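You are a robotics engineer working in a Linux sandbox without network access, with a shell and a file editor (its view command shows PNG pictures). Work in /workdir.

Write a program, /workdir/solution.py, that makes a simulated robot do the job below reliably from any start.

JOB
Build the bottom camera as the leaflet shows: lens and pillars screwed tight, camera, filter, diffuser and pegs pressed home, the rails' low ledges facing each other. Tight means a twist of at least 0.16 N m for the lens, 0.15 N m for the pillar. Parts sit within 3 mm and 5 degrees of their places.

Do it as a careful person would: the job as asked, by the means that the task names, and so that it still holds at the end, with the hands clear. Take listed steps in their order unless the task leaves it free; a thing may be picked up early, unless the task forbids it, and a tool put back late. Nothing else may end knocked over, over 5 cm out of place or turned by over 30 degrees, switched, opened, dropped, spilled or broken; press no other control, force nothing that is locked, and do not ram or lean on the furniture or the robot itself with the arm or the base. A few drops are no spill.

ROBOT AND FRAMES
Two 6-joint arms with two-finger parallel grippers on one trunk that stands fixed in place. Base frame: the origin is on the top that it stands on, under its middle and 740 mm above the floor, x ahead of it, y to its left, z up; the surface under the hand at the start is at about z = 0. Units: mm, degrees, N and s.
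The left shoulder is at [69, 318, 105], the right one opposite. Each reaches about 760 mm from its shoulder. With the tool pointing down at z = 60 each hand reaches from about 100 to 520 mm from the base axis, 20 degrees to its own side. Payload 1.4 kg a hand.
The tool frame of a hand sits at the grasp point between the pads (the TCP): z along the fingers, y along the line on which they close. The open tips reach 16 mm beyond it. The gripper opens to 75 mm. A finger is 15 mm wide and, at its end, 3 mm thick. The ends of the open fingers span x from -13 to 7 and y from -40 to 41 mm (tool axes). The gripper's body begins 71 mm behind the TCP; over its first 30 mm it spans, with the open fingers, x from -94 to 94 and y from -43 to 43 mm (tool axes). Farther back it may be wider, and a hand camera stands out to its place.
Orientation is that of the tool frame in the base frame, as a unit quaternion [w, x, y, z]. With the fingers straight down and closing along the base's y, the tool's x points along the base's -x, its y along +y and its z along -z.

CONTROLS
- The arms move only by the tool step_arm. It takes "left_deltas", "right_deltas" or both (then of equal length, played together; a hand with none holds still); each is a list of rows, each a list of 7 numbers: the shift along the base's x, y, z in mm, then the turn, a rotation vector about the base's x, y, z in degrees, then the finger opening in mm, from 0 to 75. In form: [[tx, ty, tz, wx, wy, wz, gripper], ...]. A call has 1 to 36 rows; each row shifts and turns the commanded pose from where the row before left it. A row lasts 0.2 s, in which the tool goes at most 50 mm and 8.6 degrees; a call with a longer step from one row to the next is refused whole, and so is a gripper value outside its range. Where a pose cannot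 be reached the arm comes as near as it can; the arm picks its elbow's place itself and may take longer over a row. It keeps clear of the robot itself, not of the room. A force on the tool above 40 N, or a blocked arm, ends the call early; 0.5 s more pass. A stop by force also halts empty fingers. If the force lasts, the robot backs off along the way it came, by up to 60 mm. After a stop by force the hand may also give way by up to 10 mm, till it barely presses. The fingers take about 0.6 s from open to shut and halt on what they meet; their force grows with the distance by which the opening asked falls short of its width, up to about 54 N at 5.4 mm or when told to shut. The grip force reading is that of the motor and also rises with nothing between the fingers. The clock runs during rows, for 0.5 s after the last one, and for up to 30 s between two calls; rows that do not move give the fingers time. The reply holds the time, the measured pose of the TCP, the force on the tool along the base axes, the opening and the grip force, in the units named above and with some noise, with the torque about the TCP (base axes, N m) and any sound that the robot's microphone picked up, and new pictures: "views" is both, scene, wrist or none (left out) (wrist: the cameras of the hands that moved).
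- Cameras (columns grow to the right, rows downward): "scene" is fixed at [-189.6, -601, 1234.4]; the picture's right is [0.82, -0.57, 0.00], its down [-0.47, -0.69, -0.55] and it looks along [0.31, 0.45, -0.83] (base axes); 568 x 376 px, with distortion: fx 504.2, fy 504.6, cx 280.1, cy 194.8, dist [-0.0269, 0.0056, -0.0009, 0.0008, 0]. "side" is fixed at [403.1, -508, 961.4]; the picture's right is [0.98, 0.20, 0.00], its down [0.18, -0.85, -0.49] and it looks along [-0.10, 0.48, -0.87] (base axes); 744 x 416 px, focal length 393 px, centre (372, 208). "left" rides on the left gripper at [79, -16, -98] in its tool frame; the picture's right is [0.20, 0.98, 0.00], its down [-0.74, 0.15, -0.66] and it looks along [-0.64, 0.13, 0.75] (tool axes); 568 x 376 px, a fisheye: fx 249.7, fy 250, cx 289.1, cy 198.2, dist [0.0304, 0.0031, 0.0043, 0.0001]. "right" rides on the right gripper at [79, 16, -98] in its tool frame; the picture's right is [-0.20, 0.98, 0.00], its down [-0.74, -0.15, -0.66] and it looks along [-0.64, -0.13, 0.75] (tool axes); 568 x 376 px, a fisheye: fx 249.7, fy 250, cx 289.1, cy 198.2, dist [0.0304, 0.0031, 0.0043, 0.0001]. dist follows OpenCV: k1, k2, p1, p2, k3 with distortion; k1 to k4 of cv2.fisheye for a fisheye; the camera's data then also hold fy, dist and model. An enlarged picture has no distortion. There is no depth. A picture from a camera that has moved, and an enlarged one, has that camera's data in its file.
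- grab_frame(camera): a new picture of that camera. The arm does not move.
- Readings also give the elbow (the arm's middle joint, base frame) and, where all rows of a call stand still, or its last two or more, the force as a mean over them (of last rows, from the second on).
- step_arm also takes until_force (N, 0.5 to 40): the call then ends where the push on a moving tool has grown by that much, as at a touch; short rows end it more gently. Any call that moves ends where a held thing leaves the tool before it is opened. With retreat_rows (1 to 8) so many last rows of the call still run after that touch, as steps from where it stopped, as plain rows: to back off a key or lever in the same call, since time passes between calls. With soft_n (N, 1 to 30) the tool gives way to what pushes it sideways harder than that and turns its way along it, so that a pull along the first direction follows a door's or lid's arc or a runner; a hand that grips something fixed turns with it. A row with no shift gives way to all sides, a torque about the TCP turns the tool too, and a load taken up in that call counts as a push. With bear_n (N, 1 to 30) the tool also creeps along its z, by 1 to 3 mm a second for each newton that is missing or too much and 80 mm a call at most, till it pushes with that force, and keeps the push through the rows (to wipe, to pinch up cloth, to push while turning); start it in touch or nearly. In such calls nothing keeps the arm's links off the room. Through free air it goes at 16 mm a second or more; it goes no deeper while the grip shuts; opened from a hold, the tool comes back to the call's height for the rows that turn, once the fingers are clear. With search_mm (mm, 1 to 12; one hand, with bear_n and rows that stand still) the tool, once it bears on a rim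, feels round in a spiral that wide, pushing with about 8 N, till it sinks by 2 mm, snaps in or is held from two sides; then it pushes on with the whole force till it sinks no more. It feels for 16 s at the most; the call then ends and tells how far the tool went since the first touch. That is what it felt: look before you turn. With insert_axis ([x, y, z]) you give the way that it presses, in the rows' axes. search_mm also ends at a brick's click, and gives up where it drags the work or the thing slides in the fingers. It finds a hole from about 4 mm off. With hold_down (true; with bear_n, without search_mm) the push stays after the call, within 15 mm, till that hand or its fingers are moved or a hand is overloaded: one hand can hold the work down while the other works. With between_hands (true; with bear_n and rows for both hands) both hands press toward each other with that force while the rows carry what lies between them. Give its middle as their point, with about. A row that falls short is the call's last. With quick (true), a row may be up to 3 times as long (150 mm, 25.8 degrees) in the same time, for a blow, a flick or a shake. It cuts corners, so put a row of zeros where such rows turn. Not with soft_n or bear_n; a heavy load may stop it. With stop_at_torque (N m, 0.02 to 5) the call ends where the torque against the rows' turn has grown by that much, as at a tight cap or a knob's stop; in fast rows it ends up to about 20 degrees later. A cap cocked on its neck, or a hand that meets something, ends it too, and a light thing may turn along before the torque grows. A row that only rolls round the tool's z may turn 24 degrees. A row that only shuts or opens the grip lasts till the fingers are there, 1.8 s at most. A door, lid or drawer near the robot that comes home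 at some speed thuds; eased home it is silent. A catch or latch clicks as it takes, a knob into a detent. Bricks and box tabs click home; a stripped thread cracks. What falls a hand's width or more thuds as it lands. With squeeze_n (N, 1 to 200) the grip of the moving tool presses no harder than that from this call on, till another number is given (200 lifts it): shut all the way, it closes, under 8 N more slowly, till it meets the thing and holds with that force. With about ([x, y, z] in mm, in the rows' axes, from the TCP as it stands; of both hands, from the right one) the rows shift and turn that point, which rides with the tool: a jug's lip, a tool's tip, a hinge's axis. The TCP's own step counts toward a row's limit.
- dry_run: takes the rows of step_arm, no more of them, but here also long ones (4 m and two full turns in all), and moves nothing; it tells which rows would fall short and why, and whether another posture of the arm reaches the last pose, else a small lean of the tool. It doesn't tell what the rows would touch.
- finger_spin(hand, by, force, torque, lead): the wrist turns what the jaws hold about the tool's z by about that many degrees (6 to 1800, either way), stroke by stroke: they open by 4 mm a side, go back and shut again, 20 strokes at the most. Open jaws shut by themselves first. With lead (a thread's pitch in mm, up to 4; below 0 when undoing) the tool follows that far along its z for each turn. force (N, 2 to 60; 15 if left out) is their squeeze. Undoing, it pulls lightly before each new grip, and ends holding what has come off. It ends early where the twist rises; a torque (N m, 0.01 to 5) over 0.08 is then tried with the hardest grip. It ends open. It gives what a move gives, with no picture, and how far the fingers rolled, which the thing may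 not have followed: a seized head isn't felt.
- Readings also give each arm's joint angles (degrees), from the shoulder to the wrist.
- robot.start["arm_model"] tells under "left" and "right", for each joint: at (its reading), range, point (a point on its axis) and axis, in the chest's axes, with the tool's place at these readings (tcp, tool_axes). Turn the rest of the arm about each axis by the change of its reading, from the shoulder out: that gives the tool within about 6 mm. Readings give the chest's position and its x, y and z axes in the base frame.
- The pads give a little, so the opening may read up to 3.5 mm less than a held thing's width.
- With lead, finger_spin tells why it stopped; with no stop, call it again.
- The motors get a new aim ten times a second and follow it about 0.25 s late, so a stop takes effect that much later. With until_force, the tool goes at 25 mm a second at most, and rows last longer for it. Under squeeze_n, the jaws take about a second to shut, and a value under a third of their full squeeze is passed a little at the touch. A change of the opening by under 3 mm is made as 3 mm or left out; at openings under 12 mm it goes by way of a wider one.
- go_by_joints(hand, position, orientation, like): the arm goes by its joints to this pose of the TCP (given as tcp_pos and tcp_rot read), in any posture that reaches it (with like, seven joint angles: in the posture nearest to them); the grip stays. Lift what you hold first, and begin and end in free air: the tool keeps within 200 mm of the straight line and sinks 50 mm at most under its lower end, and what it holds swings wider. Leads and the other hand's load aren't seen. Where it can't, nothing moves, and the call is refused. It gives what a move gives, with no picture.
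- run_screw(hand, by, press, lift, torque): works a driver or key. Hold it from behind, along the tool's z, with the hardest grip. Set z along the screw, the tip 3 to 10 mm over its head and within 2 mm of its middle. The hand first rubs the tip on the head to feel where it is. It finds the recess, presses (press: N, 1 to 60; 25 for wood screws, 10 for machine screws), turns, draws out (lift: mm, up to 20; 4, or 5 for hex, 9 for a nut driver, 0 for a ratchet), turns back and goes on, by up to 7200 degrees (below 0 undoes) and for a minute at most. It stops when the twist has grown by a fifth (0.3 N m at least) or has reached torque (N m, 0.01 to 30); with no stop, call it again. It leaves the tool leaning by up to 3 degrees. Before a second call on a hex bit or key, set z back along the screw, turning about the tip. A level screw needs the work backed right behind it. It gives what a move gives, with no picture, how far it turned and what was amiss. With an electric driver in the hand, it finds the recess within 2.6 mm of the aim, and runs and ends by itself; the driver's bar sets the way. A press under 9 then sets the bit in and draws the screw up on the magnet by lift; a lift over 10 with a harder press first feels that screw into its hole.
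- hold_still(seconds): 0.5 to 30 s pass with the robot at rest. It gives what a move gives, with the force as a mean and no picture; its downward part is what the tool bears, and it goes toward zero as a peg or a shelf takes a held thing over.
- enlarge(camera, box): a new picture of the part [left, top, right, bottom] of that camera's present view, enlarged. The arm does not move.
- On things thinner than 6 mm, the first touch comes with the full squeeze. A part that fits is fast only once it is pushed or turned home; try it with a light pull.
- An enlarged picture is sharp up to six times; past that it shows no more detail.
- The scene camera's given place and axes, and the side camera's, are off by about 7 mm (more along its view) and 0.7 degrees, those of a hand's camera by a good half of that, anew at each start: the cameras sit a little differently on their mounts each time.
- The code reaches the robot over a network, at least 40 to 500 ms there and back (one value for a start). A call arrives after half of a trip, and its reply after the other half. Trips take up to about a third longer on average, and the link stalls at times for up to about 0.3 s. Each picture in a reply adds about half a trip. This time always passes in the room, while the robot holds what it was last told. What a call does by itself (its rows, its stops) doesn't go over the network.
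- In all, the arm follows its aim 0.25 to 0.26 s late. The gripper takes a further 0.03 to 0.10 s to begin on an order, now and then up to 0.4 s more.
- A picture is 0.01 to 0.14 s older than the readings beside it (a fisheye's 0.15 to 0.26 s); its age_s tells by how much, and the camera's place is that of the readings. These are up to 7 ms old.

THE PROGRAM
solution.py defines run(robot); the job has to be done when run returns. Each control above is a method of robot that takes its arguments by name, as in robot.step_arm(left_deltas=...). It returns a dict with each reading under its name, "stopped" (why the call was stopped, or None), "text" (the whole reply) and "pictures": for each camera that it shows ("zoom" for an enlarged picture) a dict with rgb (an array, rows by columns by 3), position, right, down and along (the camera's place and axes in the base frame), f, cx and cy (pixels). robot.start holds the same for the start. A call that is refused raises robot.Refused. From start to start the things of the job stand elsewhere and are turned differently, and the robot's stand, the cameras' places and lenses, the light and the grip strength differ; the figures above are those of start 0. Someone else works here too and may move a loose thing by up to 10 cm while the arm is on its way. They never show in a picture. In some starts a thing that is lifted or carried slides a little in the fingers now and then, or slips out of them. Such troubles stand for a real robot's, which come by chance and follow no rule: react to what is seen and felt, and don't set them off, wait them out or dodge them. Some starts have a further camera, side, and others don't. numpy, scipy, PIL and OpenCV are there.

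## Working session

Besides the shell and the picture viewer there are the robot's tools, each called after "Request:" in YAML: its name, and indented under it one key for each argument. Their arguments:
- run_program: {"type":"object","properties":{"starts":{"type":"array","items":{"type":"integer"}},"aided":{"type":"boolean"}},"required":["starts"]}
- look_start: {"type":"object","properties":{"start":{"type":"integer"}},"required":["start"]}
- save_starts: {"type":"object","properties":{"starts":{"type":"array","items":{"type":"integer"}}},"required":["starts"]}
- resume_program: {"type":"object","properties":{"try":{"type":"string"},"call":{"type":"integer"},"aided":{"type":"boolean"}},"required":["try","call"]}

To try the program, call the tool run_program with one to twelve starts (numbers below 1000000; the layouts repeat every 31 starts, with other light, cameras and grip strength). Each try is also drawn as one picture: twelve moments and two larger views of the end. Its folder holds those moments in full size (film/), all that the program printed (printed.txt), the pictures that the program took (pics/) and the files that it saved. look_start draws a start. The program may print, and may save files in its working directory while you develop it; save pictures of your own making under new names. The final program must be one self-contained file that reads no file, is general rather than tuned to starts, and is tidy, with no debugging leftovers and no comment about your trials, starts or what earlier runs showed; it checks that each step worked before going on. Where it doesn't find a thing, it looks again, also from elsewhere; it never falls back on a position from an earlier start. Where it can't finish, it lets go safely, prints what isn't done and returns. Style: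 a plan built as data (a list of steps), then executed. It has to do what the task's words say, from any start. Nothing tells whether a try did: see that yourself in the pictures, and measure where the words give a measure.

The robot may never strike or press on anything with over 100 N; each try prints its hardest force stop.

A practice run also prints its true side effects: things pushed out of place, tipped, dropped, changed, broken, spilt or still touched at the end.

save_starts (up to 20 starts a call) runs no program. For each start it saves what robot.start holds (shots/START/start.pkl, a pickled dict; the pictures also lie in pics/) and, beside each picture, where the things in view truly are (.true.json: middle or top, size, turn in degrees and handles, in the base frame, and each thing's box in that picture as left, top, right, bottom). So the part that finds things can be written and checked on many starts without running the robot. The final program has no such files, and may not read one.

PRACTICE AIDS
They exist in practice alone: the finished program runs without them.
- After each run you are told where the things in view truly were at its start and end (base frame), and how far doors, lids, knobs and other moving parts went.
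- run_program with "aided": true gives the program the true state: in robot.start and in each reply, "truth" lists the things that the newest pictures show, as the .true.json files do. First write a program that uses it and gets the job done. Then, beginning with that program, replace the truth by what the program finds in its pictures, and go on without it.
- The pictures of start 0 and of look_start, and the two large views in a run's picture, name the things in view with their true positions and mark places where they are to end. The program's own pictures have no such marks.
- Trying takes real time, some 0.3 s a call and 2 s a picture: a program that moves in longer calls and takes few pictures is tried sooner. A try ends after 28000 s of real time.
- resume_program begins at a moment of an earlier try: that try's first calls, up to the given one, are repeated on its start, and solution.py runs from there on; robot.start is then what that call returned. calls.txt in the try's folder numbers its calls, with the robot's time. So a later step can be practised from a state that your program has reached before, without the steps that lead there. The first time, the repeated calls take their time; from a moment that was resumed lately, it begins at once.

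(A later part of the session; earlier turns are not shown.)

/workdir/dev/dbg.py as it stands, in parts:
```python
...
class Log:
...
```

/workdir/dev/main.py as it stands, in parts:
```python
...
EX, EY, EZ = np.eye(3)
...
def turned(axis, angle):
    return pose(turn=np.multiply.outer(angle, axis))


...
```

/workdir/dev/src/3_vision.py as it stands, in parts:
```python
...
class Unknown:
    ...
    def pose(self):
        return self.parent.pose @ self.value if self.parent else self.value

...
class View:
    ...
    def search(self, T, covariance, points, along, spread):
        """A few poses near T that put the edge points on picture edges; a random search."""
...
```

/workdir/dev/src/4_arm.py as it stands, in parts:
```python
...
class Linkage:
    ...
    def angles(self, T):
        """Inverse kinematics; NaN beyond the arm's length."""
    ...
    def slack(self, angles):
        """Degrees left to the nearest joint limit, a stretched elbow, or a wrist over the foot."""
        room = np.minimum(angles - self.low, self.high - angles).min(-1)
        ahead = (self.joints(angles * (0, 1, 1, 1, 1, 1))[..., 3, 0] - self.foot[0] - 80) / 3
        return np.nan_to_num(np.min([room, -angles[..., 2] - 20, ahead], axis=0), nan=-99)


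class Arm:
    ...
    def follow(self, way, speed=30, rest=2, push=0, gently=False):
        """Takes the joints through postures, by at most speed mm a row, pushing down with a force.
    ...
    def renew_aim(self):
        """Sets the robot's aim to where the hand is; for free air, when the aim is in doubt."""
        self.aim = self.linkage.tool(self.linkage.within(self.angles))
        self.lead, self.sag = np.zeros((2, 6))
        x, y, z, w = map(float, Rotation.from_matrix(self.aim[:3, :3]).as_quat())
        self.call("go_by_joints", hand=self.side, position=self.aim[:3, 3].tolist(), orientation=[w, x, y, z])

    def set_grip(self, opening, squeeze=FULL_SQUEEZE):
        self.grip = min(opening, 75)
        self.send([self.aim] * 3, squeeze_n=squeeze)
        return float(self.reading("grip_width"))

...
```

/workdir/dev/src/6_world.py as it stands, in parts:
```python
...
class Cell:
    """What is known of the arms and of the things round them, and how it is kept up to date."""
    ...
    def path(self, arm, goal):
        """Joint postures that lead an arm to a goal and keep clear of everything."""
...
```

```bash
cd /workdir; for s in 1 3 5; do echo == $s; grep -E "STEP|TROUBLE|STROKE|PUSH|\]     -?[0-9]+(\.[05])? (pillar|lens)" runs/031_start$s/log.txt | python -c "
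import sys,re
o=[]
for l in sys.stdin:
    m=re.search(r'\]     (-?[\d.]+) \w+ \[.*?\] yaw (-?\d+) tilt \d+ z \[(\d+)',l)
    if m: o.append('(y%s z%s'%(m[2],m[3])); continue
    m=re.search(r'STROKE (\d+) (\S+) \[\s*(\S+)\s+(\S+)\s+(\S+?)\s*\] (.*)',l)
    if m: o[-1]+=' n%s %s F%s%s)'%(m[1],m[2],m[5],' POP' if m[6].endswith(\"'pop']\") else ''); continue
    m=re.search(r'PUSH (\d+) .*(\[.*\])$',l)
    if m: o.append('P%s%s'%(m[1],'!' if 'snap' in m[2] else '')); continue
    o.append('\n'+l.strip()[:60]+'\n')
print(' '.join(o)[:5200])
"; done
```

```text
== 1

[121 300] STEP 0 camera cpu 92 MB 161
 P10 P16 P22 P27! 
[178 390] STEP 1 lens cpu 100 MB 116
 (y-19 z58 n32 0.07 F4.2) (y105 z58 n32 0.07 F2.7) (y-134 z57 n32 0.07 F3.9) (y-10 z57 n32 0.09 F3.5) (y109 z56 n32 0.06 F3.4) (y-130 z56 n32 0.2 F1.6) (y-4 z55 n8 0.33 F6.1) 
[325 720] STEP 2 filter cpu 133 MB 115
 P10 P16 P22 P27! 
[361 787] STEP 3 pillar cpu 143 MB 115
 (y132 z19 n31 0.08 F2.9) (y-102 z18 n31 0.1 F2.3) (y26 z18 n31 0.08 F2.2) (y153 z17 n31 0.1 F3.5) (y-81 z16 n31 0.08 F4.3) (y-35 z16 n31 0.05 F3.7) (y96 z15 n8 0.03 F0.5) (y36 z15 n8 0.04 F6.5) (y35 z15 n8 0.05 F5.8) (y33 z15 n8 0.06 F2.) (y31 z15 n8 0.07 F7.2) (y30 z15 n8 0.08 F5.3) (y30 z15 n8 0.04 F4.1) (y29 z15 n8 0.06 F4.3) (y27 z15 n8 0.05 F4.) (y28 z15 n8 0.02 F3.3) (y28 z15 n8 0.11 F6.4) (y28 z15 n8 0.09 F5.9) (y26 z15 n8 0.07 F4.8) 
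[634 1315] TROUBLE the pillar doesn't get tight
 (y26 z15 n30 0.04 F2.7) (y25 z15 n30 0.1 F1.) (y23 z15 n30 0.15 F5.7) (y25 z15 n30 0.1 F3.6) (y24 z15 n30 0.05 F2.1) (y23 z15 n30 0.07 F3.8) (y21 z15 n14 0.14 F5.) (y-81 z15 n8 0.06 F5.9) (y-63 z15 n8 0.1 F7.1) (y-41 z15 n8 0.06 F5.7) (y-20 z15 n8 0.07 F6.8) (y2 z15 n8 0.1 F6.2) (y24 z15 n8 0.11 F6.5) (y45 z15 n8 0.08 F6.7) (y67 z15 n8 0.08 F4.5) (y87 z15 n8 0.1 F6.1) (y109 z15 n8 0.07 F5.5) (y128 z15 n8 0.08 F6.2) (y149 z16 n8 0.08 F5.5) 
[865 1758] TROUBLE the pillar doesn't get tight
 (y141 z16 n31 0.07 F1.4) (y-172 z16 n31 0.07 F1.2) (y-125 z16 n31 0.07 F4.4) (y-81 z16 n31 0.08 F3.) (y-41 z16 n31 0.08 F1.9) (y-2 z16 n31 0.08 F1.9) (y34 z16 n8 0.06 F1.1) (y-26 z16 n8 0.1 F6.4) (y-28 z16 n8 0.09 F5.6) (y-30 z16 n8 0.05 F5.9) (y-31 z16 n8 0.07 F6.1) (y-34 z16 n8 0.06 F3.) (y-35 z16 n8 0.1 F4.8) (y-37 z16 n8 0.07 F5.3) (y-40 z16 n8 0.09 F3.2) (y-43 z16 n8 0.1 F5.) (y-47 z16 n8 0.05 F4.1) (y-51 z16 n8 0.05 F4.8) (y-53 z16 n8 0.1 F5.4) 
[1123 2243] TROUBLE the pillar doesn't get tight
 (y-55 z16 n31 0.07 F3.2) (y-62 z16 n31 0.08 F3.1) (y-71 z16 n31 0.06 F4.) (y-85 z16 n31 0.05 F2.3) (y-92 z16 n31 0.05 F3.5) (y-102 z16 n31 0.09 F2.3) (y-110 z16 n8 0.1 F4.5) (y-170 z16 n8 0.04 F4.4) (y-148 z16 n8 0.06 F7.) (y-128 z16 n8 0.09 F5.5) (y-108 z16 n8 0.06 F6.8) (y-88 z16 n8 0.1 F3.6) (y-68 z16 n8 0.06 F5.2) (y-49 z16 n8 0.05 F6.3) (y-30 z16 n8 0.09 F5.8) (y-12 z16 n8 0.09 F7.1) (y9 z16 n8 0.08 F5.6) (y39 z16 n8 0.09 F8.1) (y67 z17 n8 0.1 F6.1) 
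[1389 2756] TROUBLE the pillar doesn't get tight
 (y65 z16 n31 0.08 F0.6) (y106 z17 n31 0.05 F0.3) (y154 z17 n31 0.08 F1.8) (y-158 z17 n31 0.03 F1.9) (y-76 z17 n31 0.04 F2.) (y50 z16 n31 0.07 F0.) 
[1494 3001] TROUBLE the pillar is not where it was
 (y119 z17 n30 0.08 F2.6) (y116 z17 n30 0.03 F4.3) (y110 z17 n30 0.08 F3.4) (y106 z17 n30 0.06 F1.3) (y104 z17 n30 0.08 F2.2) (y102 z17 n30 0.1 F1.7) (y101 z17 n14 0.08 F3.1) (y-3 z16 n8 0.06 F5.9) (y1 z16 n8 0.08 F4.5) (y6 z16 n8 0.07 F3.8) (y9 z16 n8 0.08 F6.6) (y15 z16 n8 0.06 F6.7) (y23 z16 n8 0.05 F6.3) (y30 z16 n8 0.09 F5.) (y39 z16 n8 0.1 F5.7) (y47 z16 n8 0.09 F6.) (y55 z16 n8 0.07 F5.3) (y64 z16 n8 0.06 F4.2) (y72 z17 n8 0.05 F4.8) 
[1751 3504] TROUBLE the pillar doesn't get tight
 (y82 z17 n30 0.07 F4.5) (y-143 z16 n30 0.07 F4.) (y-8 z15 n30 0.53 F5.2) (y132 z14 n30 0.48 F3.2) (y132 z14 n30 0.45 F5.) (y132 z14 n30 0.38 F4.9) (y132 z14 n14 0.22 F0.9) (y132 z14 n8 0.32 F6.2) (y132 z14 n8 0.31 F5.9) (y132 z14 n8 0.3 F5.2) (y132 z14 n8 0.26 F6.3) (y132 z14 n8 0.29 F6.5) (y132 z14 n8 0.33 F4.1) 
[1884 3839] STEP 4 pillar cpu 451 MB 115
 
[1897 3876] TROUBLE the arm was stopped: stopped in row 26 (
 (y-177 z19 n34 0.06 F3.7) (y-71 z18 n34 0.09 F3.2) (y34 z17 n34 0.05 F1.9) (y142 z17 n34 0.07 F3.4) (y-112 z16 n34 0.08 F3.7) (y-7 z15 n24 0.32 F4.6) (y-177 z14 n8 0.33 F5.4) 
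[2014 4135] STEP 5 pillar cpu 497 MB 116
 (y49 z19 n33 0.09 F4.5) (y165 z18 n33 0.11 F2.1) (y-82 z18 n33 0.1 F2.1) (y31 z17 n33 0.08 F3.2) (y145 z16 n33 0.1 F3.3) (y-103 z15 n29 0.31 F4.3) (y49 z14 n8 0.21 F5.5) (y49 z14 n8 0.22 F7.1) (y49 z14 n8 0.22 F5.9) (y49 z14 n8 0.17 F5.4) (y49 z14 n8 0.18 F6.5) (y49 z14 n8 0.17 F5.4) (y49 z14 n8 0.2 F5.3) (y49 z14 n8 0.19 F7.) (y49 z14 n8 0.21 F7.1) (y49 z14 n8 0.21 F5.5) (y49 z14 n8 0.17 F5.8) (y49 z14 n8 0.15 F6.9) 
[2247 4627] TROUBLE the pillar doesn't get tight
 (y49 z14 n28 0.17 F0.) (y49 z14 n28 0.23 F0.6) (y49 z14 n28 0.27 F0.8) (y49 z14 n28 0.25 F-0.7) (y49 z14 n28 0.17 F-0.2) (y49 z14 n28 0.22 F0.) (y49 z14 n26 0.44 F-1.2) (y49 z14 n8 0.35 F3.3) 
[2342 4852] STEP 6 pillar cpu 604 MB 130
 (y-134 z19 n23 0.11 F0.9) (y54 z19 n23 0.05 F0.5) (y-119 z18 n23 0.08 F3.) (y69 z17 n23 0.1 F1.8) (y-103 z17 n23 0.08 F2.7) (y85 z16 n23 0.11 F1.4) (y-87 z16 n23 0.11 F0.2) (y101 z15 n23 0.07 F3.5) (y-71 z14 n10 0.43 F1.7) (y-134 z14 n8 0.38 F3.5) 
[2487 5197] STEP 7 plate cpu 656 MB 130
 
[2515 5261] STEP 8 ring light cpu 673 MB 115
 
[2546 5320] STEP 9 diffuser cpu 687 MB 115
 P10 P16 P22 P27! 
[2578 5386] STEP 10 peg cpu 700 MB 125
 P10 P16 P22 P27 P31 P34 
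[2624 5466] TROUBLE the peg is not where it was
 
[2639 5490] TROUBLE no way to bring the peg to its place
 
[2643 5500] TROUBLE no way to bring the peg to its place
 
[2647 5511] TROUBLE no way to bring the peg to its place
 
[2651 5521] TROUBLE no way to bring the peg to its place
 
[2655 5531] TROUBLE no way to bring
== 3

[111 283] STEP 0 camera cpu 90 MB 159
 P10 P16 P22! 
[165 375] STEP 1 lens cpu 97 MB 121
 (y72 z59 n32 0.09 F5.4) (y-166 z58 n32 0.09 F1.9) (y-46 z58 n32 0.06 F7.4) (y76 z57 n32 0.08 F4.9) (y-161 z57 n32 0.06 F5.1) (y-42 z56 n32 0.13 F4.8) (y87 z55 n8 0.44 F4.5) 
[322 732] STEP 2 filter cpu 128 MB 121
 P10 P16 P22! 
[347 784] STEP 3 pillar cpu 134 MB 121
 
[384 858] TROUBLE the arm was stopped: stopped in row 6 (lef
 (y-162 z19 n29 0.09 F0.4) (y-19 z18 n29 0.08 F4.8) (y124 z18 n29 0.09 F1.9) (y-94 z17 n29 0.05 F0.4) (y49 z16 n29 0.06 F4.2) (y-168 z15 n29 0.06 F3.1) (y-27 z15 n20 0.5 F1.3) (y-161 z14 n8 0.29 F4.4) (y-161 z14 n8 0.26 F4.9) (y-161 z14 n8 0.32 F1.7) (y-161 z14 n8 0.28 F4.9) (y-161 z14 n8 0.25 F4.2) (y-161 z14 n8 0.22 F4.2) (y-161 z14 n8 0.3 F5.) (y-161 z14 n8 0.25 F7.6) (y-161 z14 n8 0.33 F5.2) 
[575 1254] STEP 4 pillar cpu 183 MB 121
 (y59 z19 n29 0.06 F1.7) (y-158 z18 n29 0.08 F4.6) (y-15 z18 n29 0.08 F1.3) (y126 z17 n29 0.07 F5.6) (y-91 z16 n29 0.02 F3.3) (y51 z15 n29 0.07 F2.7) (y-168 z15 n20 0.48 F3.1) (y59 z14 n8 0.39 F4.5) 
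[724 1572] STEP 5 pillar cpu 213 MB 121
 (y-173 z19 n34 0.08 F4.8) (y-69 z18 n34 0.06 F3.5) (y36 z17 n34 0.06 F4.6) (y142 z17 n34 0.04 F4.4) (y-113 z16 n34 0.07 F4.9) (y-9 z15 n24 0.44 F6.9) (y-173 z14 n8 0.5 F6.7) 
[857 1864] STEP 6 pillar cpu 236 MB 121
 
[861 1877] TROUBLE the pillar is not where it was
 
[945 2090] TROUBLE no way to bring the pillar to its place
 
[949 2102] TROUBLE no way to bring the pillar to its place
 
[1040 2302] TROUBLE the pillar is not where it was
 
[1055 2332] TROUBLE the pillar is not where it was
 
[1072 2363] TROUBLE the pillar is not where it was
 
[1084 2386] TROUBLE the pillar is not where it was
 
[1101 2420] TROUBLE the pillar is not where it was

== 5

[114 342] STEP 0 camera cpu 85 MB 159
 P10 P16 P22! 
[150 415] STEP 1 lens cpu 92 MB 114
 (y-52 z58 n30 0.07 F1.8) (y85 z58 n30 0.09 F1.3) (y-136 z57 n30 0.09 F-0.2) (y1 z57 n30 0.12 F1.1) (y136 z56 n30 0.08 F0.9) (y-88 z56 n30 0.09 F2.4) (y47 z55 n14 0.23 F2.1) (y-48 z55 n8 0.25 F2.1) (y-52 z55 n8 0.29 F4.1) (y-52 z55 n8 0.22 F3.) (y-52 z55 n8 0.22 F5.5) (y-52 z55 n8 0.24 F4.1) (y-52 z55 n8 0.25 F2.7) (y-52 z55 n8 0.23 F3.8) (y-52 z55 n8 0.22 F3.5) (y-52 z55 n8 0.2 F3.2) (y-52 z55 n8 0.21 F4.8) (y-52 z55 n8 0.2 F2.8) (y-52 z55 n8 0.24 F2.8) 
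[401 967] TROUBLE the lens doesn't get tight
 (y-52 z55 n31 0.17 F1.3) (y-52 z55 n31 0.19 F1.7) (y-52 z55 n31 0.14 F0.6) (y-52 z55 n31 0.12 F1.2) (y-52 z55 n31 0.17 F1.) (y-52 z55 n31 0.17 F1.) (y-52 z55 n8 0.13 F0.3) (y-52 z55 n8 0.18 F7.1) (y-52 z55 n8 0.17 F5.8) (y-52 z55 n8 0.19 F6.9) (y-52 z55 n8 0.14 F5.6) (y-52 z55 n8 0.18 F6.2) (y-52 z55 n8 0.18 F6.3) (y-52 z55 n8 0.19 F6.6) (y-52 z55 n8 0.15 F7.3) (y-52 z55 n8 0.17 F4.) (y-52 z55 n8 0.15 F5.6) (y-52 z55 n8 0.16 F4.7) (y-52 z55 n8 0.17 F5.9) 
[566 1354] TROUBLE the lens doesn't get tight
 (y-52 z55 n31 0.09 F1.4) (y-52 z55 n31 0.09 F1.2) (y-52 z55 n31 0.07 F1.4) (y-52 z55 n31 0.09 F0.5) (y-52 z55 n31 0.11 F0.8) (y-52 z55 n31 0.11 F1.3) (y-52 z55 n8 0.19 F-0.3) (y-52 z55 n8 0.35 F7.6) 
[658 1592] STEP 2 filter cpu 181 MB 114
 P10 P16 P22! 
[699 1664] STEP 3 pillar cpu 190 MB 114
 (y18 z19 n30 0.08 F3.5) (y154 z18 n30 0.08 F2.7) (y-72 z18 n30 0.07 F0.9) (y63 z17 n30 0.08 F2.6) (y-161 z16 n30 0.09 F1.1) (y-26 z15 n30 0.1 F2.) (y109 z15 n14 0.26 F4.) (y19 z14 n8 0.34 F4.8) 
[838 1996] STEP 4 pillar cpu 214 MB 114
 (y64 z19 n24 0.07 F0.9) (y-115 z19 n24 0.06 F0.8) (y66 z18 n24 0.05 F4.5) (y-113 z17 n24 0.06 F0.2) (y67 z17 n24 0.07 F-0.4) (y-113 z16 n24 0.03 F3.1) (y68 z15 n24 0.07 F0.1) (y-111 z15 n24 0.29 F0.5) (y75 z14 n8 0.28 F4.7) (y64 z14 n8 0.23 F4.) (y64 z14 n8 0.27 F4.6) (y64 z14 n8 0.24 F5.2) (y64 z14 n8 0.22 F6.3) (y64 z14 n8 0.21 F3.6) (y64 z14 n8 0.27 F7.) (y64 z14 n8 0.28 F4.8) (y64 z14 n8 0.17 F6.9) (y64 z14 n8 0.28 F6.2) (y64 z14 n8 0.24 F5.6) (y64 z14 n8 0.24 F5.1) 
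[1103 2564] TROUBLE the pillar doesn't get tight
 (y64 z14 n24 0.32 F-0.2) (y64 z14 n24 0.34 F-0.1) (y64 z14 n24 0.36 F-1.) (y64 z14 n24 0.32 F-0.2) (y64 z14 n24 0.32 F-1.1) (y64 z14 n24 0.33 F-0.1) (y64 z14 n24 0.32 F-0.5) (y64 z14 n24 0.36 F0.4) (y64 z14 n8 0.28 F4.2) (y64 z14 n8 0.28 F5.3) (y64 z14 n8 0.3 F4.2) (y64 z14 n8 0.31 F4.7) (y64 z14 n8 0.33 F2.5) 
[1273 2957] STEP 5 pillar cpu 302 MB 129
 (y-99 z19 n31 0.1 F4.5) (y30 z18 n31 0.07 F4.1) (y158 z18 n31 0.11 F5.2) (y-74 z17 n31 0.07 F2.9) (y54 z16 n31 0.09 F4.) (y-177 z15 n31 0.06 F3.8) (y-49 z14 n8 0.28 F1.1) (y-100 z14 n8 0.32 F7.) (y-100 z14 n8 0.3 F7.5) (y-100 z14 n8 0.3 F6.8) (y-100 z14 n8 0.33 F7.1) 
[1464 3416] STEP 6 pillar cpu 352 MB 114
 
[1475 3442] TROUBLE the pillar is not where it was
 
[1505 3506] TROUBLE the pillar is not where it was
 
[1512 3520] TROUBLE the pillar is not where it was
 
[1529 3552] TROUBLE the pillar is not where it was
 
[1570 3653] TROUBLE the pillar is not where it was
 (y84 z19 n31 0.06 F6.3) (y-148 z18 n31 0.09 F3.1) (y-20 z18 n31 0.06 F3.6) (y108 z17 n31 0.08 F3.4) (y-122 z16 n31 0.1 F3.5) (y6 z15 n31 0.07 F2.8) (y133 z14 n8 0.28 F3.1) (y84 z14 n8 0.36 F6.1) 
[1724 4038] STEP 7 plate cpu 463 MB 114
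 
[1757 4114] STEP 8 ring light cpu 481 MB 114
 
[1791 4177] STEP 9 diffuser cpu 494 MB 114
 P10 P16 P22! 
[1824 4248] STEP 10 peg cpu 509 MB 125
 
[1987 4594] TROUBLE the peg doesn't go into its seat
 
[2146 4906] TROUBLE the peg doesn't go into its seat
 
[2289 5164] TROUBLE the peg doesn't go into its seat
 
[2460 5483] TROUBLE the peg doesn't go into its seat
 
[2615 5798] TROUBLE the peg doesn't go into its seat
 
[2782 6130] TROUBLE the peg doesn't go into its seat
 
[2933 6428] TROUBLE the peg doesn't go into its seat
 
[3070 6704] TROUBLE the peg doesn't go into its seat
```

```bash
cd /workdir; awk -F'[][ ]' '$2>=465 && $2<=525' runs/031_start1/log.txt | grep -vE "obs (lens|camera|plate|filter)" | cut -c1-170 | head -70; sed -n '470,500p' runs/031_start1/texts.txt | cut -c1-260
```

```text
[467 1002]      obs pillar OK  q0.76 v1.0 s2 [0.08 1.01 0.81 0.28 0.07 0.  ] 0.03s
[467 1002]      obs base OK  q0.86 v0.5 s2 [ 0.18  0.46 -0.59 -0.15  0.25  0.25] 0.03s
[467 1002]      obs rail OK  q0.85 v1.0 s1 [ 0.07  0.01 -0.4   0.09 -0.05  0.06] 0.02s
[467 1002]       miss [-2.44 -1.7   0.14 -0.33  0.15 -0.36] sag [-0.4   0.11  0.29 -0.87 -0.24 -0.21]
[469 1005]      obs pillar OK  q0.76 v1.0 s1 [ 0.28 -0.08  0.42 -0.02  0.09  0.  ] 0.03s
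[469 1005]      obs base OK  q0.84 v0.5 s3 [-0.33 -0.49  0.5  -0.32  0.08 -0.2 ] 0.03s
[469 1005]      obs rail OK  q0.83 v1.0 s2 [ 0.34 -0.66 -0.02  0.03 -0.09 -0.12] 0.03s
[469 1005]       miss [-0.28 -0.71 -0.26  0.38 -0.03  0.35] sag [-0.19  0.49  0.15 -1.05 -0.34  0.11]
[469 1005]     742.5 pillar [150, 213, 63] yaw 153 tilt 0 z [17, 110] base [191, 133, 13] yaw -100 tilt 0 z [0, 26]
[471 1016]    STROKE 31 0.1 [ 1.4 -0.7  3.5] ['snap']
[475 1026]      obs pillar OK  q0.75 v1.0 s1 [0.15 0.91 0.64 0.25 0.06 0.  ] 0.04s
[475 1026]      obs base OK  q0.85 v0.5 s1 [ 0.18  0.29 -0.59 -0.14  0.19  0.27] 0.03s
[475 1026]      obs rail OK  q0.83 v1.0 s0 [ 0.2   0.13 -0.42  0.09 -0.02  0.07] 0.03s
[475 1026]       miss [-3.45 -0.39 -0.   -0.42 -0.02 -0.43] sag [-0.19  0.49  0.15 -1.05 -0.34  0.11]
[477 1029]      obs pillar OK  q0.75 v1.0 s2 [0.47 0.17 0.48 0.01 0.02 0.  ] 0.02s
[477 1029]      obs base OK  q0.81 v0.5 s3 [-0.32 -0.45  0.41 -0.35  0.08 -0.28] 0.03s
[477 1029]      obs rail OK  q0.80 v1.0 s3 [ 0.4  -0.72 -0.14 -0.05 -0.08 -0.13] 0.02s
[477 1029]       miss [-1.72  0.44 -0.04 -0.05  0.    0.22] sag [-0.78  0.25  0.22 -1.01 -0.13 -0.47]
[479 1032]      obs pillar OK  q0.75 v1.0 s0 [-0.02  0.23  0.22  0.12  0.01  0.  ] 0.03s
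[479 1032]      obs base OK  q0.85 v0.5 s1 [-0.04  0.16 -0.22 -0.14  0.09  0.01] 0.03s
[479 1032]      obs rail OK  q0.84 v1.0 s0 [ 0.03 -0.01 -0.24  0.09 -0.06  0.04] 0.02s
[479 1032]       miss [-1.   -0.56 -0.12  0.27 -0.03  0.02] sag [-0.5   0.39  0.15 -1.   -0.24 -0.21]
[479 1032]     510.0 pillar [150, 213, 62] yaw -81 tilt 0 z [16, 109] base [191, 133, 13] yaw -100 tilt 0 z [0, 26]
[482 1040]    STROKE 31 0.08 [ 1.2 -0.7  4.3] ['snap']
[487 1054]      obs pillar OK  q0.69 v1.0 s3 [0.09 0.52 1.61 0.04 0.25 0.  ] 0.02s
[487 1054]      obs base OK  q0.94 v0.5 s3 [-0.17 -0.11 -1.11 -0.16  0.15  0.01] 0.03s
[487 1054]      obs peg holder OK  q1.00 v0.5 s3 [-1.5   1.42 -0.66 -0.2   0.09  0.27] 0.02s
[487 1054]       miss [-2.15 -7.75  2.84  1.97  1.5  11.26] sag [-0.5   0.39  0.15 -1.   -0.24 -0.21]
[490 1056]      obs pillar OK  q0.68 v1.0 s3 [-0.31  0.47  0.74  0.04  0.22  0.01] 0.04s
[490 1056]      obs base OK  q0.96 v0.5 s1 [-0.3   0.02 -0.49 -0.07  0.18 -0.1 ] 0.05s
[490 1056]      obs peg holder OK  q1.00 v0.5 s0 [ 0.23  0.22 -0.04 -0.09  0.04  0.23] 0.02s
[490 1056]       miss [-1.01 -6.61  0.3   2.95  2.87 11.83] sag [0. 0. 0. 0. 0. 0.]
[492 1059]      obs pillar OK  q0.74 v1.0 s0 [ 0.27  0.06  0.47  0.02 -0.09 -0.  ] 0.05s
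[492 1059]      obs base OK  q0.87 v0.5 s1 [ 0.06 -0.08 -0.07 -0.24  0.14  0.06] 0.03s
[492 1059]      obs rail OK  q0.85 v1.0 s0 [-0.04  0.03 -0.32  0.06 -0.03  0.08] 0.02s
[492 1059]       miss [-0.75  0.02 -1.05 -0.1  -0.35 -0.14] sag [-0.06 -0.16  0.18 -0.22  0.01 -0.03]
[492 1059]     277.5 pillar [150, 213, 63] yaw -35 tilt 0 z [16, 109] base [191, 133, 13] yaw -100 tilt 0 z [0, 26]
[495 1071]    STROKE 31 0.05 [ 2.6 -0.5  3.7] ['snap']
[499 1081]      obs pillar OK  q0.73 v1.0 s3 [-0.63  0.76  1.36  0.11  0.07  0.  ] 0.05s
[499 1081]      obs base OK  q0.85 v0.5 s2 [ 0.03 -0.21 -0.7  -0.17  0.29  0.22] 0.05s
[499 1081]      obs rail OK  q0.87 v1.0 s1 [ 0.05  0.28 -0.69  0.08  0.03  0.12] 0.02s
[499 1081]       miss [-1.8  -1.49 -1.95 -0.23 -0.11 -0.39] sag [-0.06 -0.16  0.18 -0.22  0.01 -0.03]
[501 1084]      obs pillar OK  q0.75 v1.0 s2 [ 0.47  0.34  0.5   0.04 -0.05 -0.  ] 0.04s
[501 1084]      obs base OK  q0.81 v0.5 s1 [-0.05 -0.24 -0.05 -0.22  0.02 -0.15] 0.05s
[501 1084]      obs rail OK  q0.85 v0.9 s1 [ 0.18 -0.42  0.1   0.02 -0.11 -0.02] 0.04s
[501 1084]       miss [-0.75 -0.84 -1.22 -0.19  0.16  0.35] sag [-0.43 -0.04  0.33 -0.59  0.22 -0.34]
[501 1084]     45.0 pillar [150, 213, 62] yaw 96 tilt 0 z [15, 108] base [191, 133, 13] yaw -100 tilt 0 z [0, 26]
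[503 1090]    STROKE 8 0.03 [-1.8  2.   0.5] ['snap']
[507 1094]      obs pillar OK  q0.73 v1.0 s5 [ 0.06  0.76  0.83 -0.58  0.06 -0.  ] 0.56s
[507 1094]      obs base OK  q0.67 v0.6 s9 [-0.53 -1.03 -0.92  0.04  0.1  -0.55] 0.04s
[507 1094]       miss [-0.62 -1.36 -2.27  0.97  0.63  0.96] sag [-0.43 -0.04  0.33 -0.59  0.22 -0.34]
[509 1098]      obs pillar OK  q0.65 v1.0 s2 [ 0.15  0.23  0.56 -0.2  -0.22  0.  ] 0.05s
[509 1098]      obs base OK  q0.65 v0.6 s7 [ 1.24 -0.52 -0.44  0.09 -0.2   0.21] 0.05s
[509 1098]       miss [-0.13  0.7   0.7   0.26  0.09 -0.15] sag [-0.56  0.04  0.22 -0.37  0.23 -0.55]
[509 1098]     -15.0 pillar [150, 213, 62] yaw 36 tilt 0 z [15, 108] base [191, 133, 13] yaw -100 tilt 0 z [0, 26]
[511 1102]    STROKE 8 0.04 [-1.4  1.6  6.5] ['snap']
[515 1109]      obs pillar OK  q0.49 v1.0 s1 [-1.12  0.65  2.28 -0.49 -0.1  -0.  ] 0.67s
[515 1109]      obs base OK  q0.61 v0.6 s3 [ 0.83  0.02 -0.94 -0.01 -0.01  0.54] 0.05s
[515 1109]      obs rail OK  q0.86 v0.7 s15 [ 1.3   1.56 -2.26 -0.04  0.37  0.32] 0.04s
[515 1109]       miss [ 3.5  -3.74  0.55  1.04 -1.12 27.95] sag [-0.56  0.04  0.22 -0.37  0.23 -0.55]
[518 1114]      obs pillar OK  q0.55 v1.0 s0 [ 0.3  -0.98  1.17 -0.55 -0.53 -0.01] 0.59s
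[518 1114]      obs base OK  q0.70 v0.6 s11 [-0.17 -0.8  -0.31 -0.14 -0.25 -0.58] 0.04s
[518 1114]      obs rail OK  q0.80 v0.8 s6 [-0.84 -0.76  0.56  0.07 -0.39 -0.13] 0.03s
[518 1114]       miss [ 5.97 -3.61  1.75  0.75 -0.96 29.27] sag [0. 0. 0. 0. 0. 0.]
[520 1118]      obs pillar OK  q0.65 v1.0 s1 [ 0.08  0.17  0.37 -0.32 -0.04 -0.  ] 0.04s
[520 1118]      obs base OK  q0.69 v0.6 s3 [ 0.44 -0.65 -0.55  0.01 -0.   -0.1 ] 0.05s
[520 1118]      obs rail OK  q1.00 v0.1 s0 [ 0.   -0.01  0.01  0.03 -0.01 -0.01] 0.03s
[520 1118]       miss [ 0.8  -0.91 -0.12  0.06 -0.15 -0.02] sag [ 0.06 -0.05  0.03 -0.1  -0.03 -0.03]
[520 1118]     -75.0 pillar [150, 213, 62] yaw 35 tilt 0 z [15, 108] base [191, 133, 13] yaw -100 tilt 0 z [0, 26]
[522 1123]    STROKE 8 0.05 [0.2 0.  5.8] ['snap']
470 step_arm {'left_deltas': (3, [0.0, 0.0, 0.0, 0.0, 0.0, 0.0]), 'squeeze_n': 32} [] ('l', [25.0, -37.5, 0.0, 137.9, 79.1, 90.7, 100.0], [1.4, -3.1, 3.5], [0.22, 0.21, 0.0], 25.2)
471 step_arm {'left_deltas': (36, [-9.1, 9.4, -3.8, 0.9, 3.7, -233.1])} [] ('l', [65.0, -37.7, 0.0, 138.2, 78.8, 90.5, -92.2], [1.4, -0.7, 3.5], [-0.29, 0.02, 0.1], 25.2)
472 step_arm {'left_deltas': (1, [3.2, 2.8, -0.7, 0.1, -0.5, 0.6])} [] ('l', [64.1, -38.0, 0.0, 138.3, 78.9, 90.2, -93.5], [-1.4, -3.6, 5.0], [0.07, -0.14, 0.07], 25.2)
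473 step_arm {'left_deltas': (3, [0.0, 0.0, 0.0, -0.0, -0.0, -0.0]), 'squeeze_n': 200} [] ('l', [63.9, -38.0, 0.0, 138.8, 79.4, 89.8, -93.8], [-0.3, -0.6, 1.4], [-0.02, -0.11, 0.0], 39.1)
474 step_arm {'left_deltas': (35, [0.4, -8.2, 2.2, -2.0, -1.9, 232.7])} [] ('l', [25.0, -38.3, 0.0, 138.3, 79.4, 90.5, 99.2], [1.8, 1.7, 1.5], [-0.05, -0.01, -0.03], 39.1)
475 enlarge {'camera': 'left'} []
476 step_arm {'left_deltas': (9, [4.4, -3.6, 1.5, -1.5, -0.6, -0.1])} [] ('l', [24.6, -37.8, 0.0, 138.1, 79.3, 90.7, 99.5], [0.5, -2.6, 1.8], [0.03, 0.01, 0.03], 39.1)
477 enlarge {'camera': 'left'} []
478 step_arm {'left_deltas': (8, [0.6, -0.5, 0.1, 0.1, -0.0, -0.3])} [] ('l', [25.3, -37.4, 0.0, 137.9, 79.2, 91.0, 100.0], [-0.2, -2.9, 2.7], [0.03, 0.04, 0.04], 39.1)
479 enlarge {'camera': 'left'} []
480 step_arm {'left_deltas': (3, [0.0, 0.0, 0.0, -0.0, -0.0, 0.0]), 'squeeze_n': 32} [] ('l', [24.7, -37.6, 0.0, 138.1, 79.0, 90.7, 99.3], [1.0, -0.4, 3.5], [0.07, 0.11, 0.03], 25.2)
481 step_arm {'left_deltas': (36, [-9.1, 9.1, -4.2, 1.2, 4.4, -232.8])} [] ('l', [48.0, -22.2, 0.0, 131.2, 71.8, 90.7, -4.4], [1.4, 0.1, 2.3], [0.07, -0.18, 0.06], 25.2)
482 step_arm {'left_deltas': (1, [0.0, 0.0, 0.0, 0.0, -0.0, 0.0])} [] ('l', [48.0, -22.2, 0.0, 131.2, 71.8, 90.7, -4.7], [1.2, -0.7, 4.3], [0.06, -0.14, 0.08], 25.2)
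483 step_arm {'left_deltas': (14, [2.6, -4.3, 1.9, 2.9, -2.6, 105.0])} [] ('l', [30.4, -29.6, 0.0, 134.5, 77.3, 94.0, 78.7], [0.5, 3.9, 1.9], [-0.66, -0.5, -0.06], 25.8)
484 step_arm {'left_deltas': (3, [0.0, 0.0, 0.0, -0.0, 0.0, 0.0]), 'squeeze_n': 200} [] ('l', [30.4, -29.7, 0.0, 134.5, 77.3, 93.2, 80.9], [0.9, -0.2, 1.1], [0.08, 0.05, -0.06], 38.8)
485 step_arm {'left_deltas': (36, [-1.4, -3.3, 2.3, -2.8, 3.4, 39.0])} [] ('l', [31.1, -36.4, 0.0, 136.6, 81.8, 92.9, 116.4], [1.6, 2.3, 1.5], [0.09, 0.02, -0.03], 38.8)
486 step_arm {'left_deltas': (13, [1.5, -0.9, -1.8, 1.0, -0.6, 89.2])} [] ('l', [30.9, -36.2, 0.0, 136.7, 81.6, 91.4, 116.8], [-0.1, -0.4, 0.4], [0.06, -0.01, -0.01], 38.8)
487 enlarge {'camera': 'left'} []
488 step_arm {'left_deltas': (9, [6.0, -0.7, 1.5, -0.5, -1.1, -0.5])} [] ('l', [30.5, -34.4, 0.0, 136.4, 81.8, 91.5, 117.1], [-2.0, -0.9, -2.4], [-0.02, -0.03, -0.03], 38.8)
489 go_by_joints {'hand': 'left', 'position': [150.60341402471118, 205.53802266271774, 88.72907107506569], 'orientation': [0.002756183207513995, -0.6803557785449116, 0.7319902905359511, 0.03603654555819294]} [] ('l', [30.1, -34.4, 0.0, 136.4, 81.7, 91.4, 116.5
490 enlarge {'camera': 'left'} []
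491 step_arm {'left_deltas': (8, [0.0, 6.2, -2.2, -3.8, -3.0, -11.5])} [] ('l', [24.8, -37.8, 0.0, 138.3, 78.8, 90.8, 99.4], [0.7, -2.3, 1.8], [0.06, 0.02, 0.12], 38.8)
492 enlarge {'camera': 'left'} []
493 step_arm {'left_deltas': (3, [0.0, 0.0, 0.0, 0.0, -0.0, 0.0]), 'squeeze_n': 32} [] ('l', [24.8, -38.1, 0.0, 138.4, 78.7, 90.9, 99.4], [0.4, -1.1, 2.4], [0.07, 0.08, 0.01], 25.3)
494 step_arm {'left_deltas': (36, [-9.4, 6.4, -3.2, 2.3, 4.7, -232.7])} [] ('l', [66.7, -37.7, 0.0, 138.6, 78.3, 91.3, -90.1], [1.5, 0.6, 1.3], [-0.3, -0.17, 0.06], 25.2)
495 step_arm {'left_deltas': (1, [0.0, 0.0, 0.0, -0.0, -0.0, -0.0])} [] ('l', [66.7, -37.7, 0.0, 138.6, 78.3, 91.3, -90.3], [2.6, -0.5, 3.7], [-0.22, -0.11, 0.05], 25.2)
496 step_arm {'left_deltas': (1, [2.2, 2.4, -1.1, 0.1, -1.2, 0.7])} [] ('l', [66.9, -37.9, 0.0, 138.7, 78.2, 91.5, -90.2], [4.3, -0.5, 4.6], [0.05, 0.15, -0.01], 25.2)
497 step_arm {'left_deltas': (3, [0.0, 0.0, 0.0, -0.0, 0.0, -0.0]), 'squeeze_n': 200} [] ('l', [67.0, -37.9, 0.0, 139.3, 78.3, 91.3, -90.3], [1.4, -0.4, 1.0], [-0.03, -0.04, 0.05], 39.1)
498 step_arm {'left_deltas': (35, [1.2, -8.7, 2.2, -1.0, 1.9, 232.6])} [] ('l', [25.7, -37.7, 0.0, 138.7, 78.5, 90.7, 100.0], [0.8, 0.0, 1.4], [0.03, -0.01, -0.02], 39.1)
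499 enlarge {'camera': 'left'} []
500 step_arm {'left_deltas': (9, [5.2, -0.6, 1.5, -0.5, -1.0, -0.2])} [] ('l', [24.9, -37.4, 0.0, 138.4, 78.7, 90.6, 100.0], [1.1, -2.2, 1.7], [0.08, 0.02, 0.06], 39.1)
```

```bash
cd /workdir; cat > solution.py <<'EOF'
import sys; sys.path.insert(0,'/workdir/dev')
from dbg import *
def run(robot):
    R=Log(robot); cell=Cell(R); a=cell.arms[0]; a.renew_aim()
    f=open('full.txt','w')
    def P(*x): print(*x,file=f,flush=True)
    a.follow([np.array([a.angles[0],105,-82,0,0,0])]); a.follow([np.array([-20,105,-82,0,0,0])])
    def T(x,y,z,yaw): return pose((x,y,z))@turned(EZ,yaw)@turned(EY,180)
    g=a.linkage.angles(T(152,218,84,-130)); P(g, a.linkage.low,a.linkage.high, a.linkage.foot)
    ys=np.arange(-360,360,7.5); A=a.linkage.angles(np.array([T(152,218,84,y) for y in ys])); ok=(a.linkage.slack(A)>5)
    P(ys[ok])
    run_=[list(r) for k,r in itertools.groupby(range(len(ys)),ok.__getitem__) if k]; r=max(run_,key=len)[::-1]
    up=A[r[0]].copy(); a.follow([a.linkage.angles(T(152,218,200,ys[r[0]]))]); a.follow([A[r[0]]]); a.set_grip(39)
    P(a.reply['text'])
    rows=[[0,0,0,0,0,-7.5,39]]*(len(r)-1)
    P('DRY',R.dry_run(left_deltas=rows[:36])['text'])
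    x=R.step_arm(left_deltas=rows[:36]); P(x['text']); P({k:v for k,v in x.items() if k not in('text','truth','pictures')})
    x=R.step_arm(left_deltas=[[0,0,0,0,0,0,39]]); P(x['text'])
    x=R.step_arm(left_deltas=[[0,0,0,0,0,7.5,39]]*4); P(x['text'])
    P(robot.start['arm_model']['left'])
EOF
```

```text
(no output)
```

Request:
run_program:
  starts: [1]
  aided: true

```text
start 1: the program ran to its end; ended at 25 s after 10 calls; force stops 0; side effects: none; picture: runs/032_start1/film.png
truly, at the start (base frame, mm): camera base middle [191.0, 133.0, 13.0], turned -100.0 degrees; carrier plate middle [159.0, -113.0, 20.0], turned 72.0 degrees; ring light middle [350.0, -291.0, 14.0], turned -2.0 degrees; board rail middle [435.0, 189.0, 8.0], turned -99.0 degrees; board rail middle [400.0, 46.0, 8.0], turned -159.0 degrees; camera middle [338.0, 316.0, 23.0], turned 104.0 degrees; lens middle [505.0, 600.0, 17.0], turned 18.0 degrees; lens filter middle [527.0, 505.0, 6.0], turned -95.0 degrees; pillar middle [286.0, 461.0, 13.0], turned -162.0 degrees; pillar middle [230.0, 325.0, 13.0], turned 75.0 degrees; pillar middle [343.0, 225.0, 13.0], turned -67.0 degrees; pillar middle [87.0, 479.0, 13.0], turned 165.0 degrees; diffuser ring middle [564.0, -165.0, 8.0], turned -128.0 degrees; brass peg middle [440.0, 521.0, 40.0], turned -100.0 degrees; brass peg middle [432.0, 472.0, 40.0], turned -100.0 degrees; brass peg middle [424.0, 422.0, 40.0], turned -100.0 degrees
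truly, at the end (base frame, mm): camera base middle [191.0, 133.0, 13.0], turned -100.0 degrees; carrier plate middle [159.0, -113.0, 20.0], turned 72.0 degrees; ring light middle [350.0, -291.0, 14.0], turned -2.0 degrees; board rail middle [435.0, 189.0, 8.0], turned -99.0 degrees; board rail middle [400.0, 46.0, 8.0], turned -159.0 degrees; camera middle [338.0, 316.0, 23.0], turned 104.0 degrees; lens middle [505.0, 600.0, 17.0], turned 18.0 degrees; lens filter middle [527.0, 505.0, 6.0], turned -95.0 degrees; pillar middle [286.0, 461.0, 13.0], turned -162.0 degrees; pillar middle [230.0, 325.0, 13.0], turned 75.0 degrees; pillar middle [343.0, 225.0, 13.0], turned -67.0 degrees; pillar middle [87.0, 479.0, 13.0], turned 165.0 degrees; diffuser ring middle [564.0, -165.0, 8.0], turned -128.0 degrees; brass peg middle [440.0, 521.0, 40.0], turned -100.0 degrees; brass peg middle [432.0, 472.0, 40.0], turned -100.0 degrees; brass peg middle [424.0, 422.0, 40.0], turned -100.0 degrees
```

```bash
cd /workdir; cat runs/032_start1/full.txt | cut -c1-700
```

```text
[ -61.11  122.04 -123.05    1.     -0.     68.89] [-173.    -28.01 -161.23  -11.76  -88.   -117.99] [148.   177.99  11.77 164.24  88.   118.01] [ 60.  299.9   0. ]
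[-360.  -352.5 -345.  -337.5 -330.  -322.5 -315.  -307.5 -300.  -292.5 -285.  -277.5 -270.  -172.5 -165.  -157.5 -150.  -142.5 -135.  -127.5 -120.  -112.5 -105.   -97.5  -90.   -82.5  -75.   -67.5
  -60.   -52.5  -45.   -37.5  -30.   -22.5  -15.    -7.5    0.     7.5   15.    22.5   30.    37.5   45.    52.5   60.    67.5   75.    82.5   90.   187.5  195.   202.5  210.   217.5  225.   232.5
  240.   247.5  255.   262.5  270.   277.5  285.   292.5  300.   307.5  315.   322.5  330.   337.5  345.   352.5]
t: 14.5
left_tcp_pos: [166.2, 211.8, 109.1]
left_tcp_rot: [0.015, -0.706, 0.707, -0.03]
left_force: [1.8, -0.5, 1.7]
left_mean force: [0.96, -0.39, 2.07]
left_wrist_torque: [0.06, 0.03, -0.01]
left_grip_width: 38.9
left_grasp_force: 0.2
left_joint angles: [23.2, -40.0, 0.0, 134.5, 81.7, 90.4, 113.1]
left_elbow: [-78.0, 359.0, 307.1]
right_tcp_pos: [397.3, -294.8, 122.6]
right_tcp_rot: [-0.011, 0.003, 1.0, 0.006]
right_force: [-1.3, 0.8, -0.1]
right_mean force: [-0.14, 0.09, -0.06]
right_wrist_torque: [-0.02, 0.01, -0.02]
right_grip_width: 75.0
right_grasp_force: 0.1
right_joint angles: [0.5, 25.7, 0.0, 73.7, 81.7, 89.3, 0.7]
right_elbow: [195.0, -298.9, 342.8]
left joints allow a turn about the tool's z of: [260.0, 0.0]
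chest position: [0.0, -0.1, 104.9]
chest axes: [[1.0, 0.0, 0.0], [0.0, 1.0, 0.0], [0.0, 0.0, 1.0]]
DRY every row is in reach
t: 22.4
left_tcp_pos: [167.8, 206.3, 111.0]
left_tcp_rot: [-0.025, 0.996, 0.081, 0.012]
left_force: [2.2, -1.2, 2.1]
left_wrist_torque: [-0.03, 0.05, 0.03]
left_grip_width: 38.9
left_grasp_force: 0.0
left_joint angles: [60.8, -33.0, 0.0, 131.5, 83.5, 92.4, -109.8]
left_elbow: [-0.1, 407.9, 326.0]
right_tcp_pos: [397.3, -294.8, 122.6]
right_tcp_rot: [-0.011, 0.003, 1.0, 0.006]
right_force: [-0.1, 0.1, 0.3]
right_wrist_torque: [-0.02, 0.01, 0.02]
right_grip_width: 75.0
right_grasp_force: 0.1
right_joint angles: [0.5, 25.7, 0.0, 73.7, 81.7, 89.3, 0.7]
right_elbow: [195.0, -298.9, 342.8]
left joints allow a turn about the tool's z of: [0.0, -260.0]
chest position: [0.0, -0.1, 104.9]
chest axes: [[1.0, 0.0, 0.0], [0.0, 1.0, 0.0], [0.0, 0.0, 1.0]]
{'stopped': None, 't': 22.4, 'left_tcp_pos': [167.8, 206.3, 111.0], 'left_tcp_rot': [-0.025, 0.996, 0.081, 0.012], 'left_force': [2.2, -1.2, 2.1], 'left_wrist_torque': [-0.03, 0.05, 0.03], 'left_grip_width': 38.9, 'left_grasp_force': 0.0, 'left_joint angles': [60.8, -33.0, 0.0, 131.5, 83.5, 92.4, -109.8], 'left_elbow': [-0.1, 407.9, 326.0], 'right_tcp_pos': [397.3, -294.8, 122.6], 'right_tcp_rot': [-0.011, 0.003, 1.0, 0.006], 'right_force': [-0.1, 0.1, 0.3], 'right_wrist_torque': [-0.02, 0.01, 0.02], 'right_grip_width': 75.0, 'right_grasp_force': 0.1, 'right_joint angles': [0.5, 25.7, 0.0, 73.7, 81.7, 89.3, 0.7], 'right_elbow': [195.0, -298.9, 342.8], "left joints allow a turn about the tool
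t: 23.3
left_tcp_pos: [167.8, 205.9, 110.5]
left_tcp_rot: [-0.024, 0.997, 0.072, 0.012]
left_force: [1.1, -2.0, 0.3]
left_mean force: [1.24, -1.37, 1.56]
left_wrist_torque: [-0.03, 0.03, 0.01]
left_grip_width: 38.9
left_grasp_force: 0.1
left_joint angles: [60.8, -33.2, 0.0, 131.6, 83.5, 92.4, -111.0]
left_elbow: [-1.2, 409.0, 326.1]
right_tcp_pos: [397.3, -294.8, 122.6]
right_tcp_rot: [-0.011, 0.003, 1.0, 0.006]
right_force: [0.5, -0.3, 0.1]
right_mean force: [-0.23, 0.02, 0.19]
right_wrist_torque: [0.01, 0.02, 0.0]
right_grip_width: 75.0
right_grasp_force: 0.1
right_joint angles: [0.5, 25.7, 0.0, 73.7, 81.7, 89.3, 0.7]
right_elbow: [195.0, -298.9, 342.8]
left joints allow a turn about the tool's z of: [0.0, -260.0]
chest position: [0.0, -0.1, 104.9]
chest axes: [[1.0, 0.0, 0.0], [0.0, 1.0, 0.0], [0.0, 0.0, 1.0]]
t: 24.8
left_tcp_pos: [165.5, 214.5, 106.5]
left_tcp_rot: [-0.045, 0.954, 0.297, 0.008]
left_force: [-1.7, 1.3, -2.2]
left_wrist_torque: [0.09, -0.04, -0.08]
left_grip_width: 38.9
left_grasp_force: 0.2
left_joint angles: [60.4, -27.4, 0.0, 130.1, 82.2, 92.0, -84.9]
left_elbow: [9.8, 387.9, 339.1]
right_tcp_pos: [397.3, -294.8, 122.6]
right_tcp_rot: [-0.011, 0.003, 1.0, 0.006]
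right_force: [0.3, -0.5, 0.5]
right_wrist_torque: [-0.02, -0.02, -0.04]
right_grip_width: 75.0
right_grasp_force: 0.0
right_joint angles: [0.5, 25.7, 0.0, 73.7, 81.7, 89.3, 0.7]
right_elbow: [195.0, -298.9, 342.8]
left joints allow a turn about the tool's z of: [30.0, -230.0]
chest position: [0.0, -0.1, 104.9]
chest axes: [[1.0, 0.0, 0.0], [0.0, 1.0, 0.0], [0.0, 0.0, 1.0]]
{'at': [-62.41, 22.24, 0.0, 81.48, 76.34, 90.57, -61.43], 'range': [[-148.0, 173.0], [-88.0, 118.0], [0.0, 0.0], [2.0, 175.0], [-88.0, 88.0], [2.0, 178.0], [-118.0, 118.0]], 'point': [[60.0, 300.0, -40.9], [69.3, 317.7, 0.0], [69.3, 317.7, 0.0], [115.6, 406.3, 244.4], [232.4, 629.8, 244.6], [250.6, 664.8, 170.6], [232.0, 629.9, 135.3]], 'axis': [[0.0, 0.0, -1.0], [-0.8863, 0.4632, 0.0], [0.0, 0.0, 0.0], [-0.8863, 0.4632, 0.0], [-0.8863, 0.4632, 0.0], [0.4632, 0.8863, -0.001], [0.0093, -0.0038, 1.0]], 'slides': [False, False, False, False, False, False, False], 'tcp': [186.8, 629.6, 4.7], 'tool_axes': [[-0.9998, -0.0171, 0.0092], [-0.017, 0.9998, 0.0039], [-0.0093, 0.0038, -1.0]]}
```

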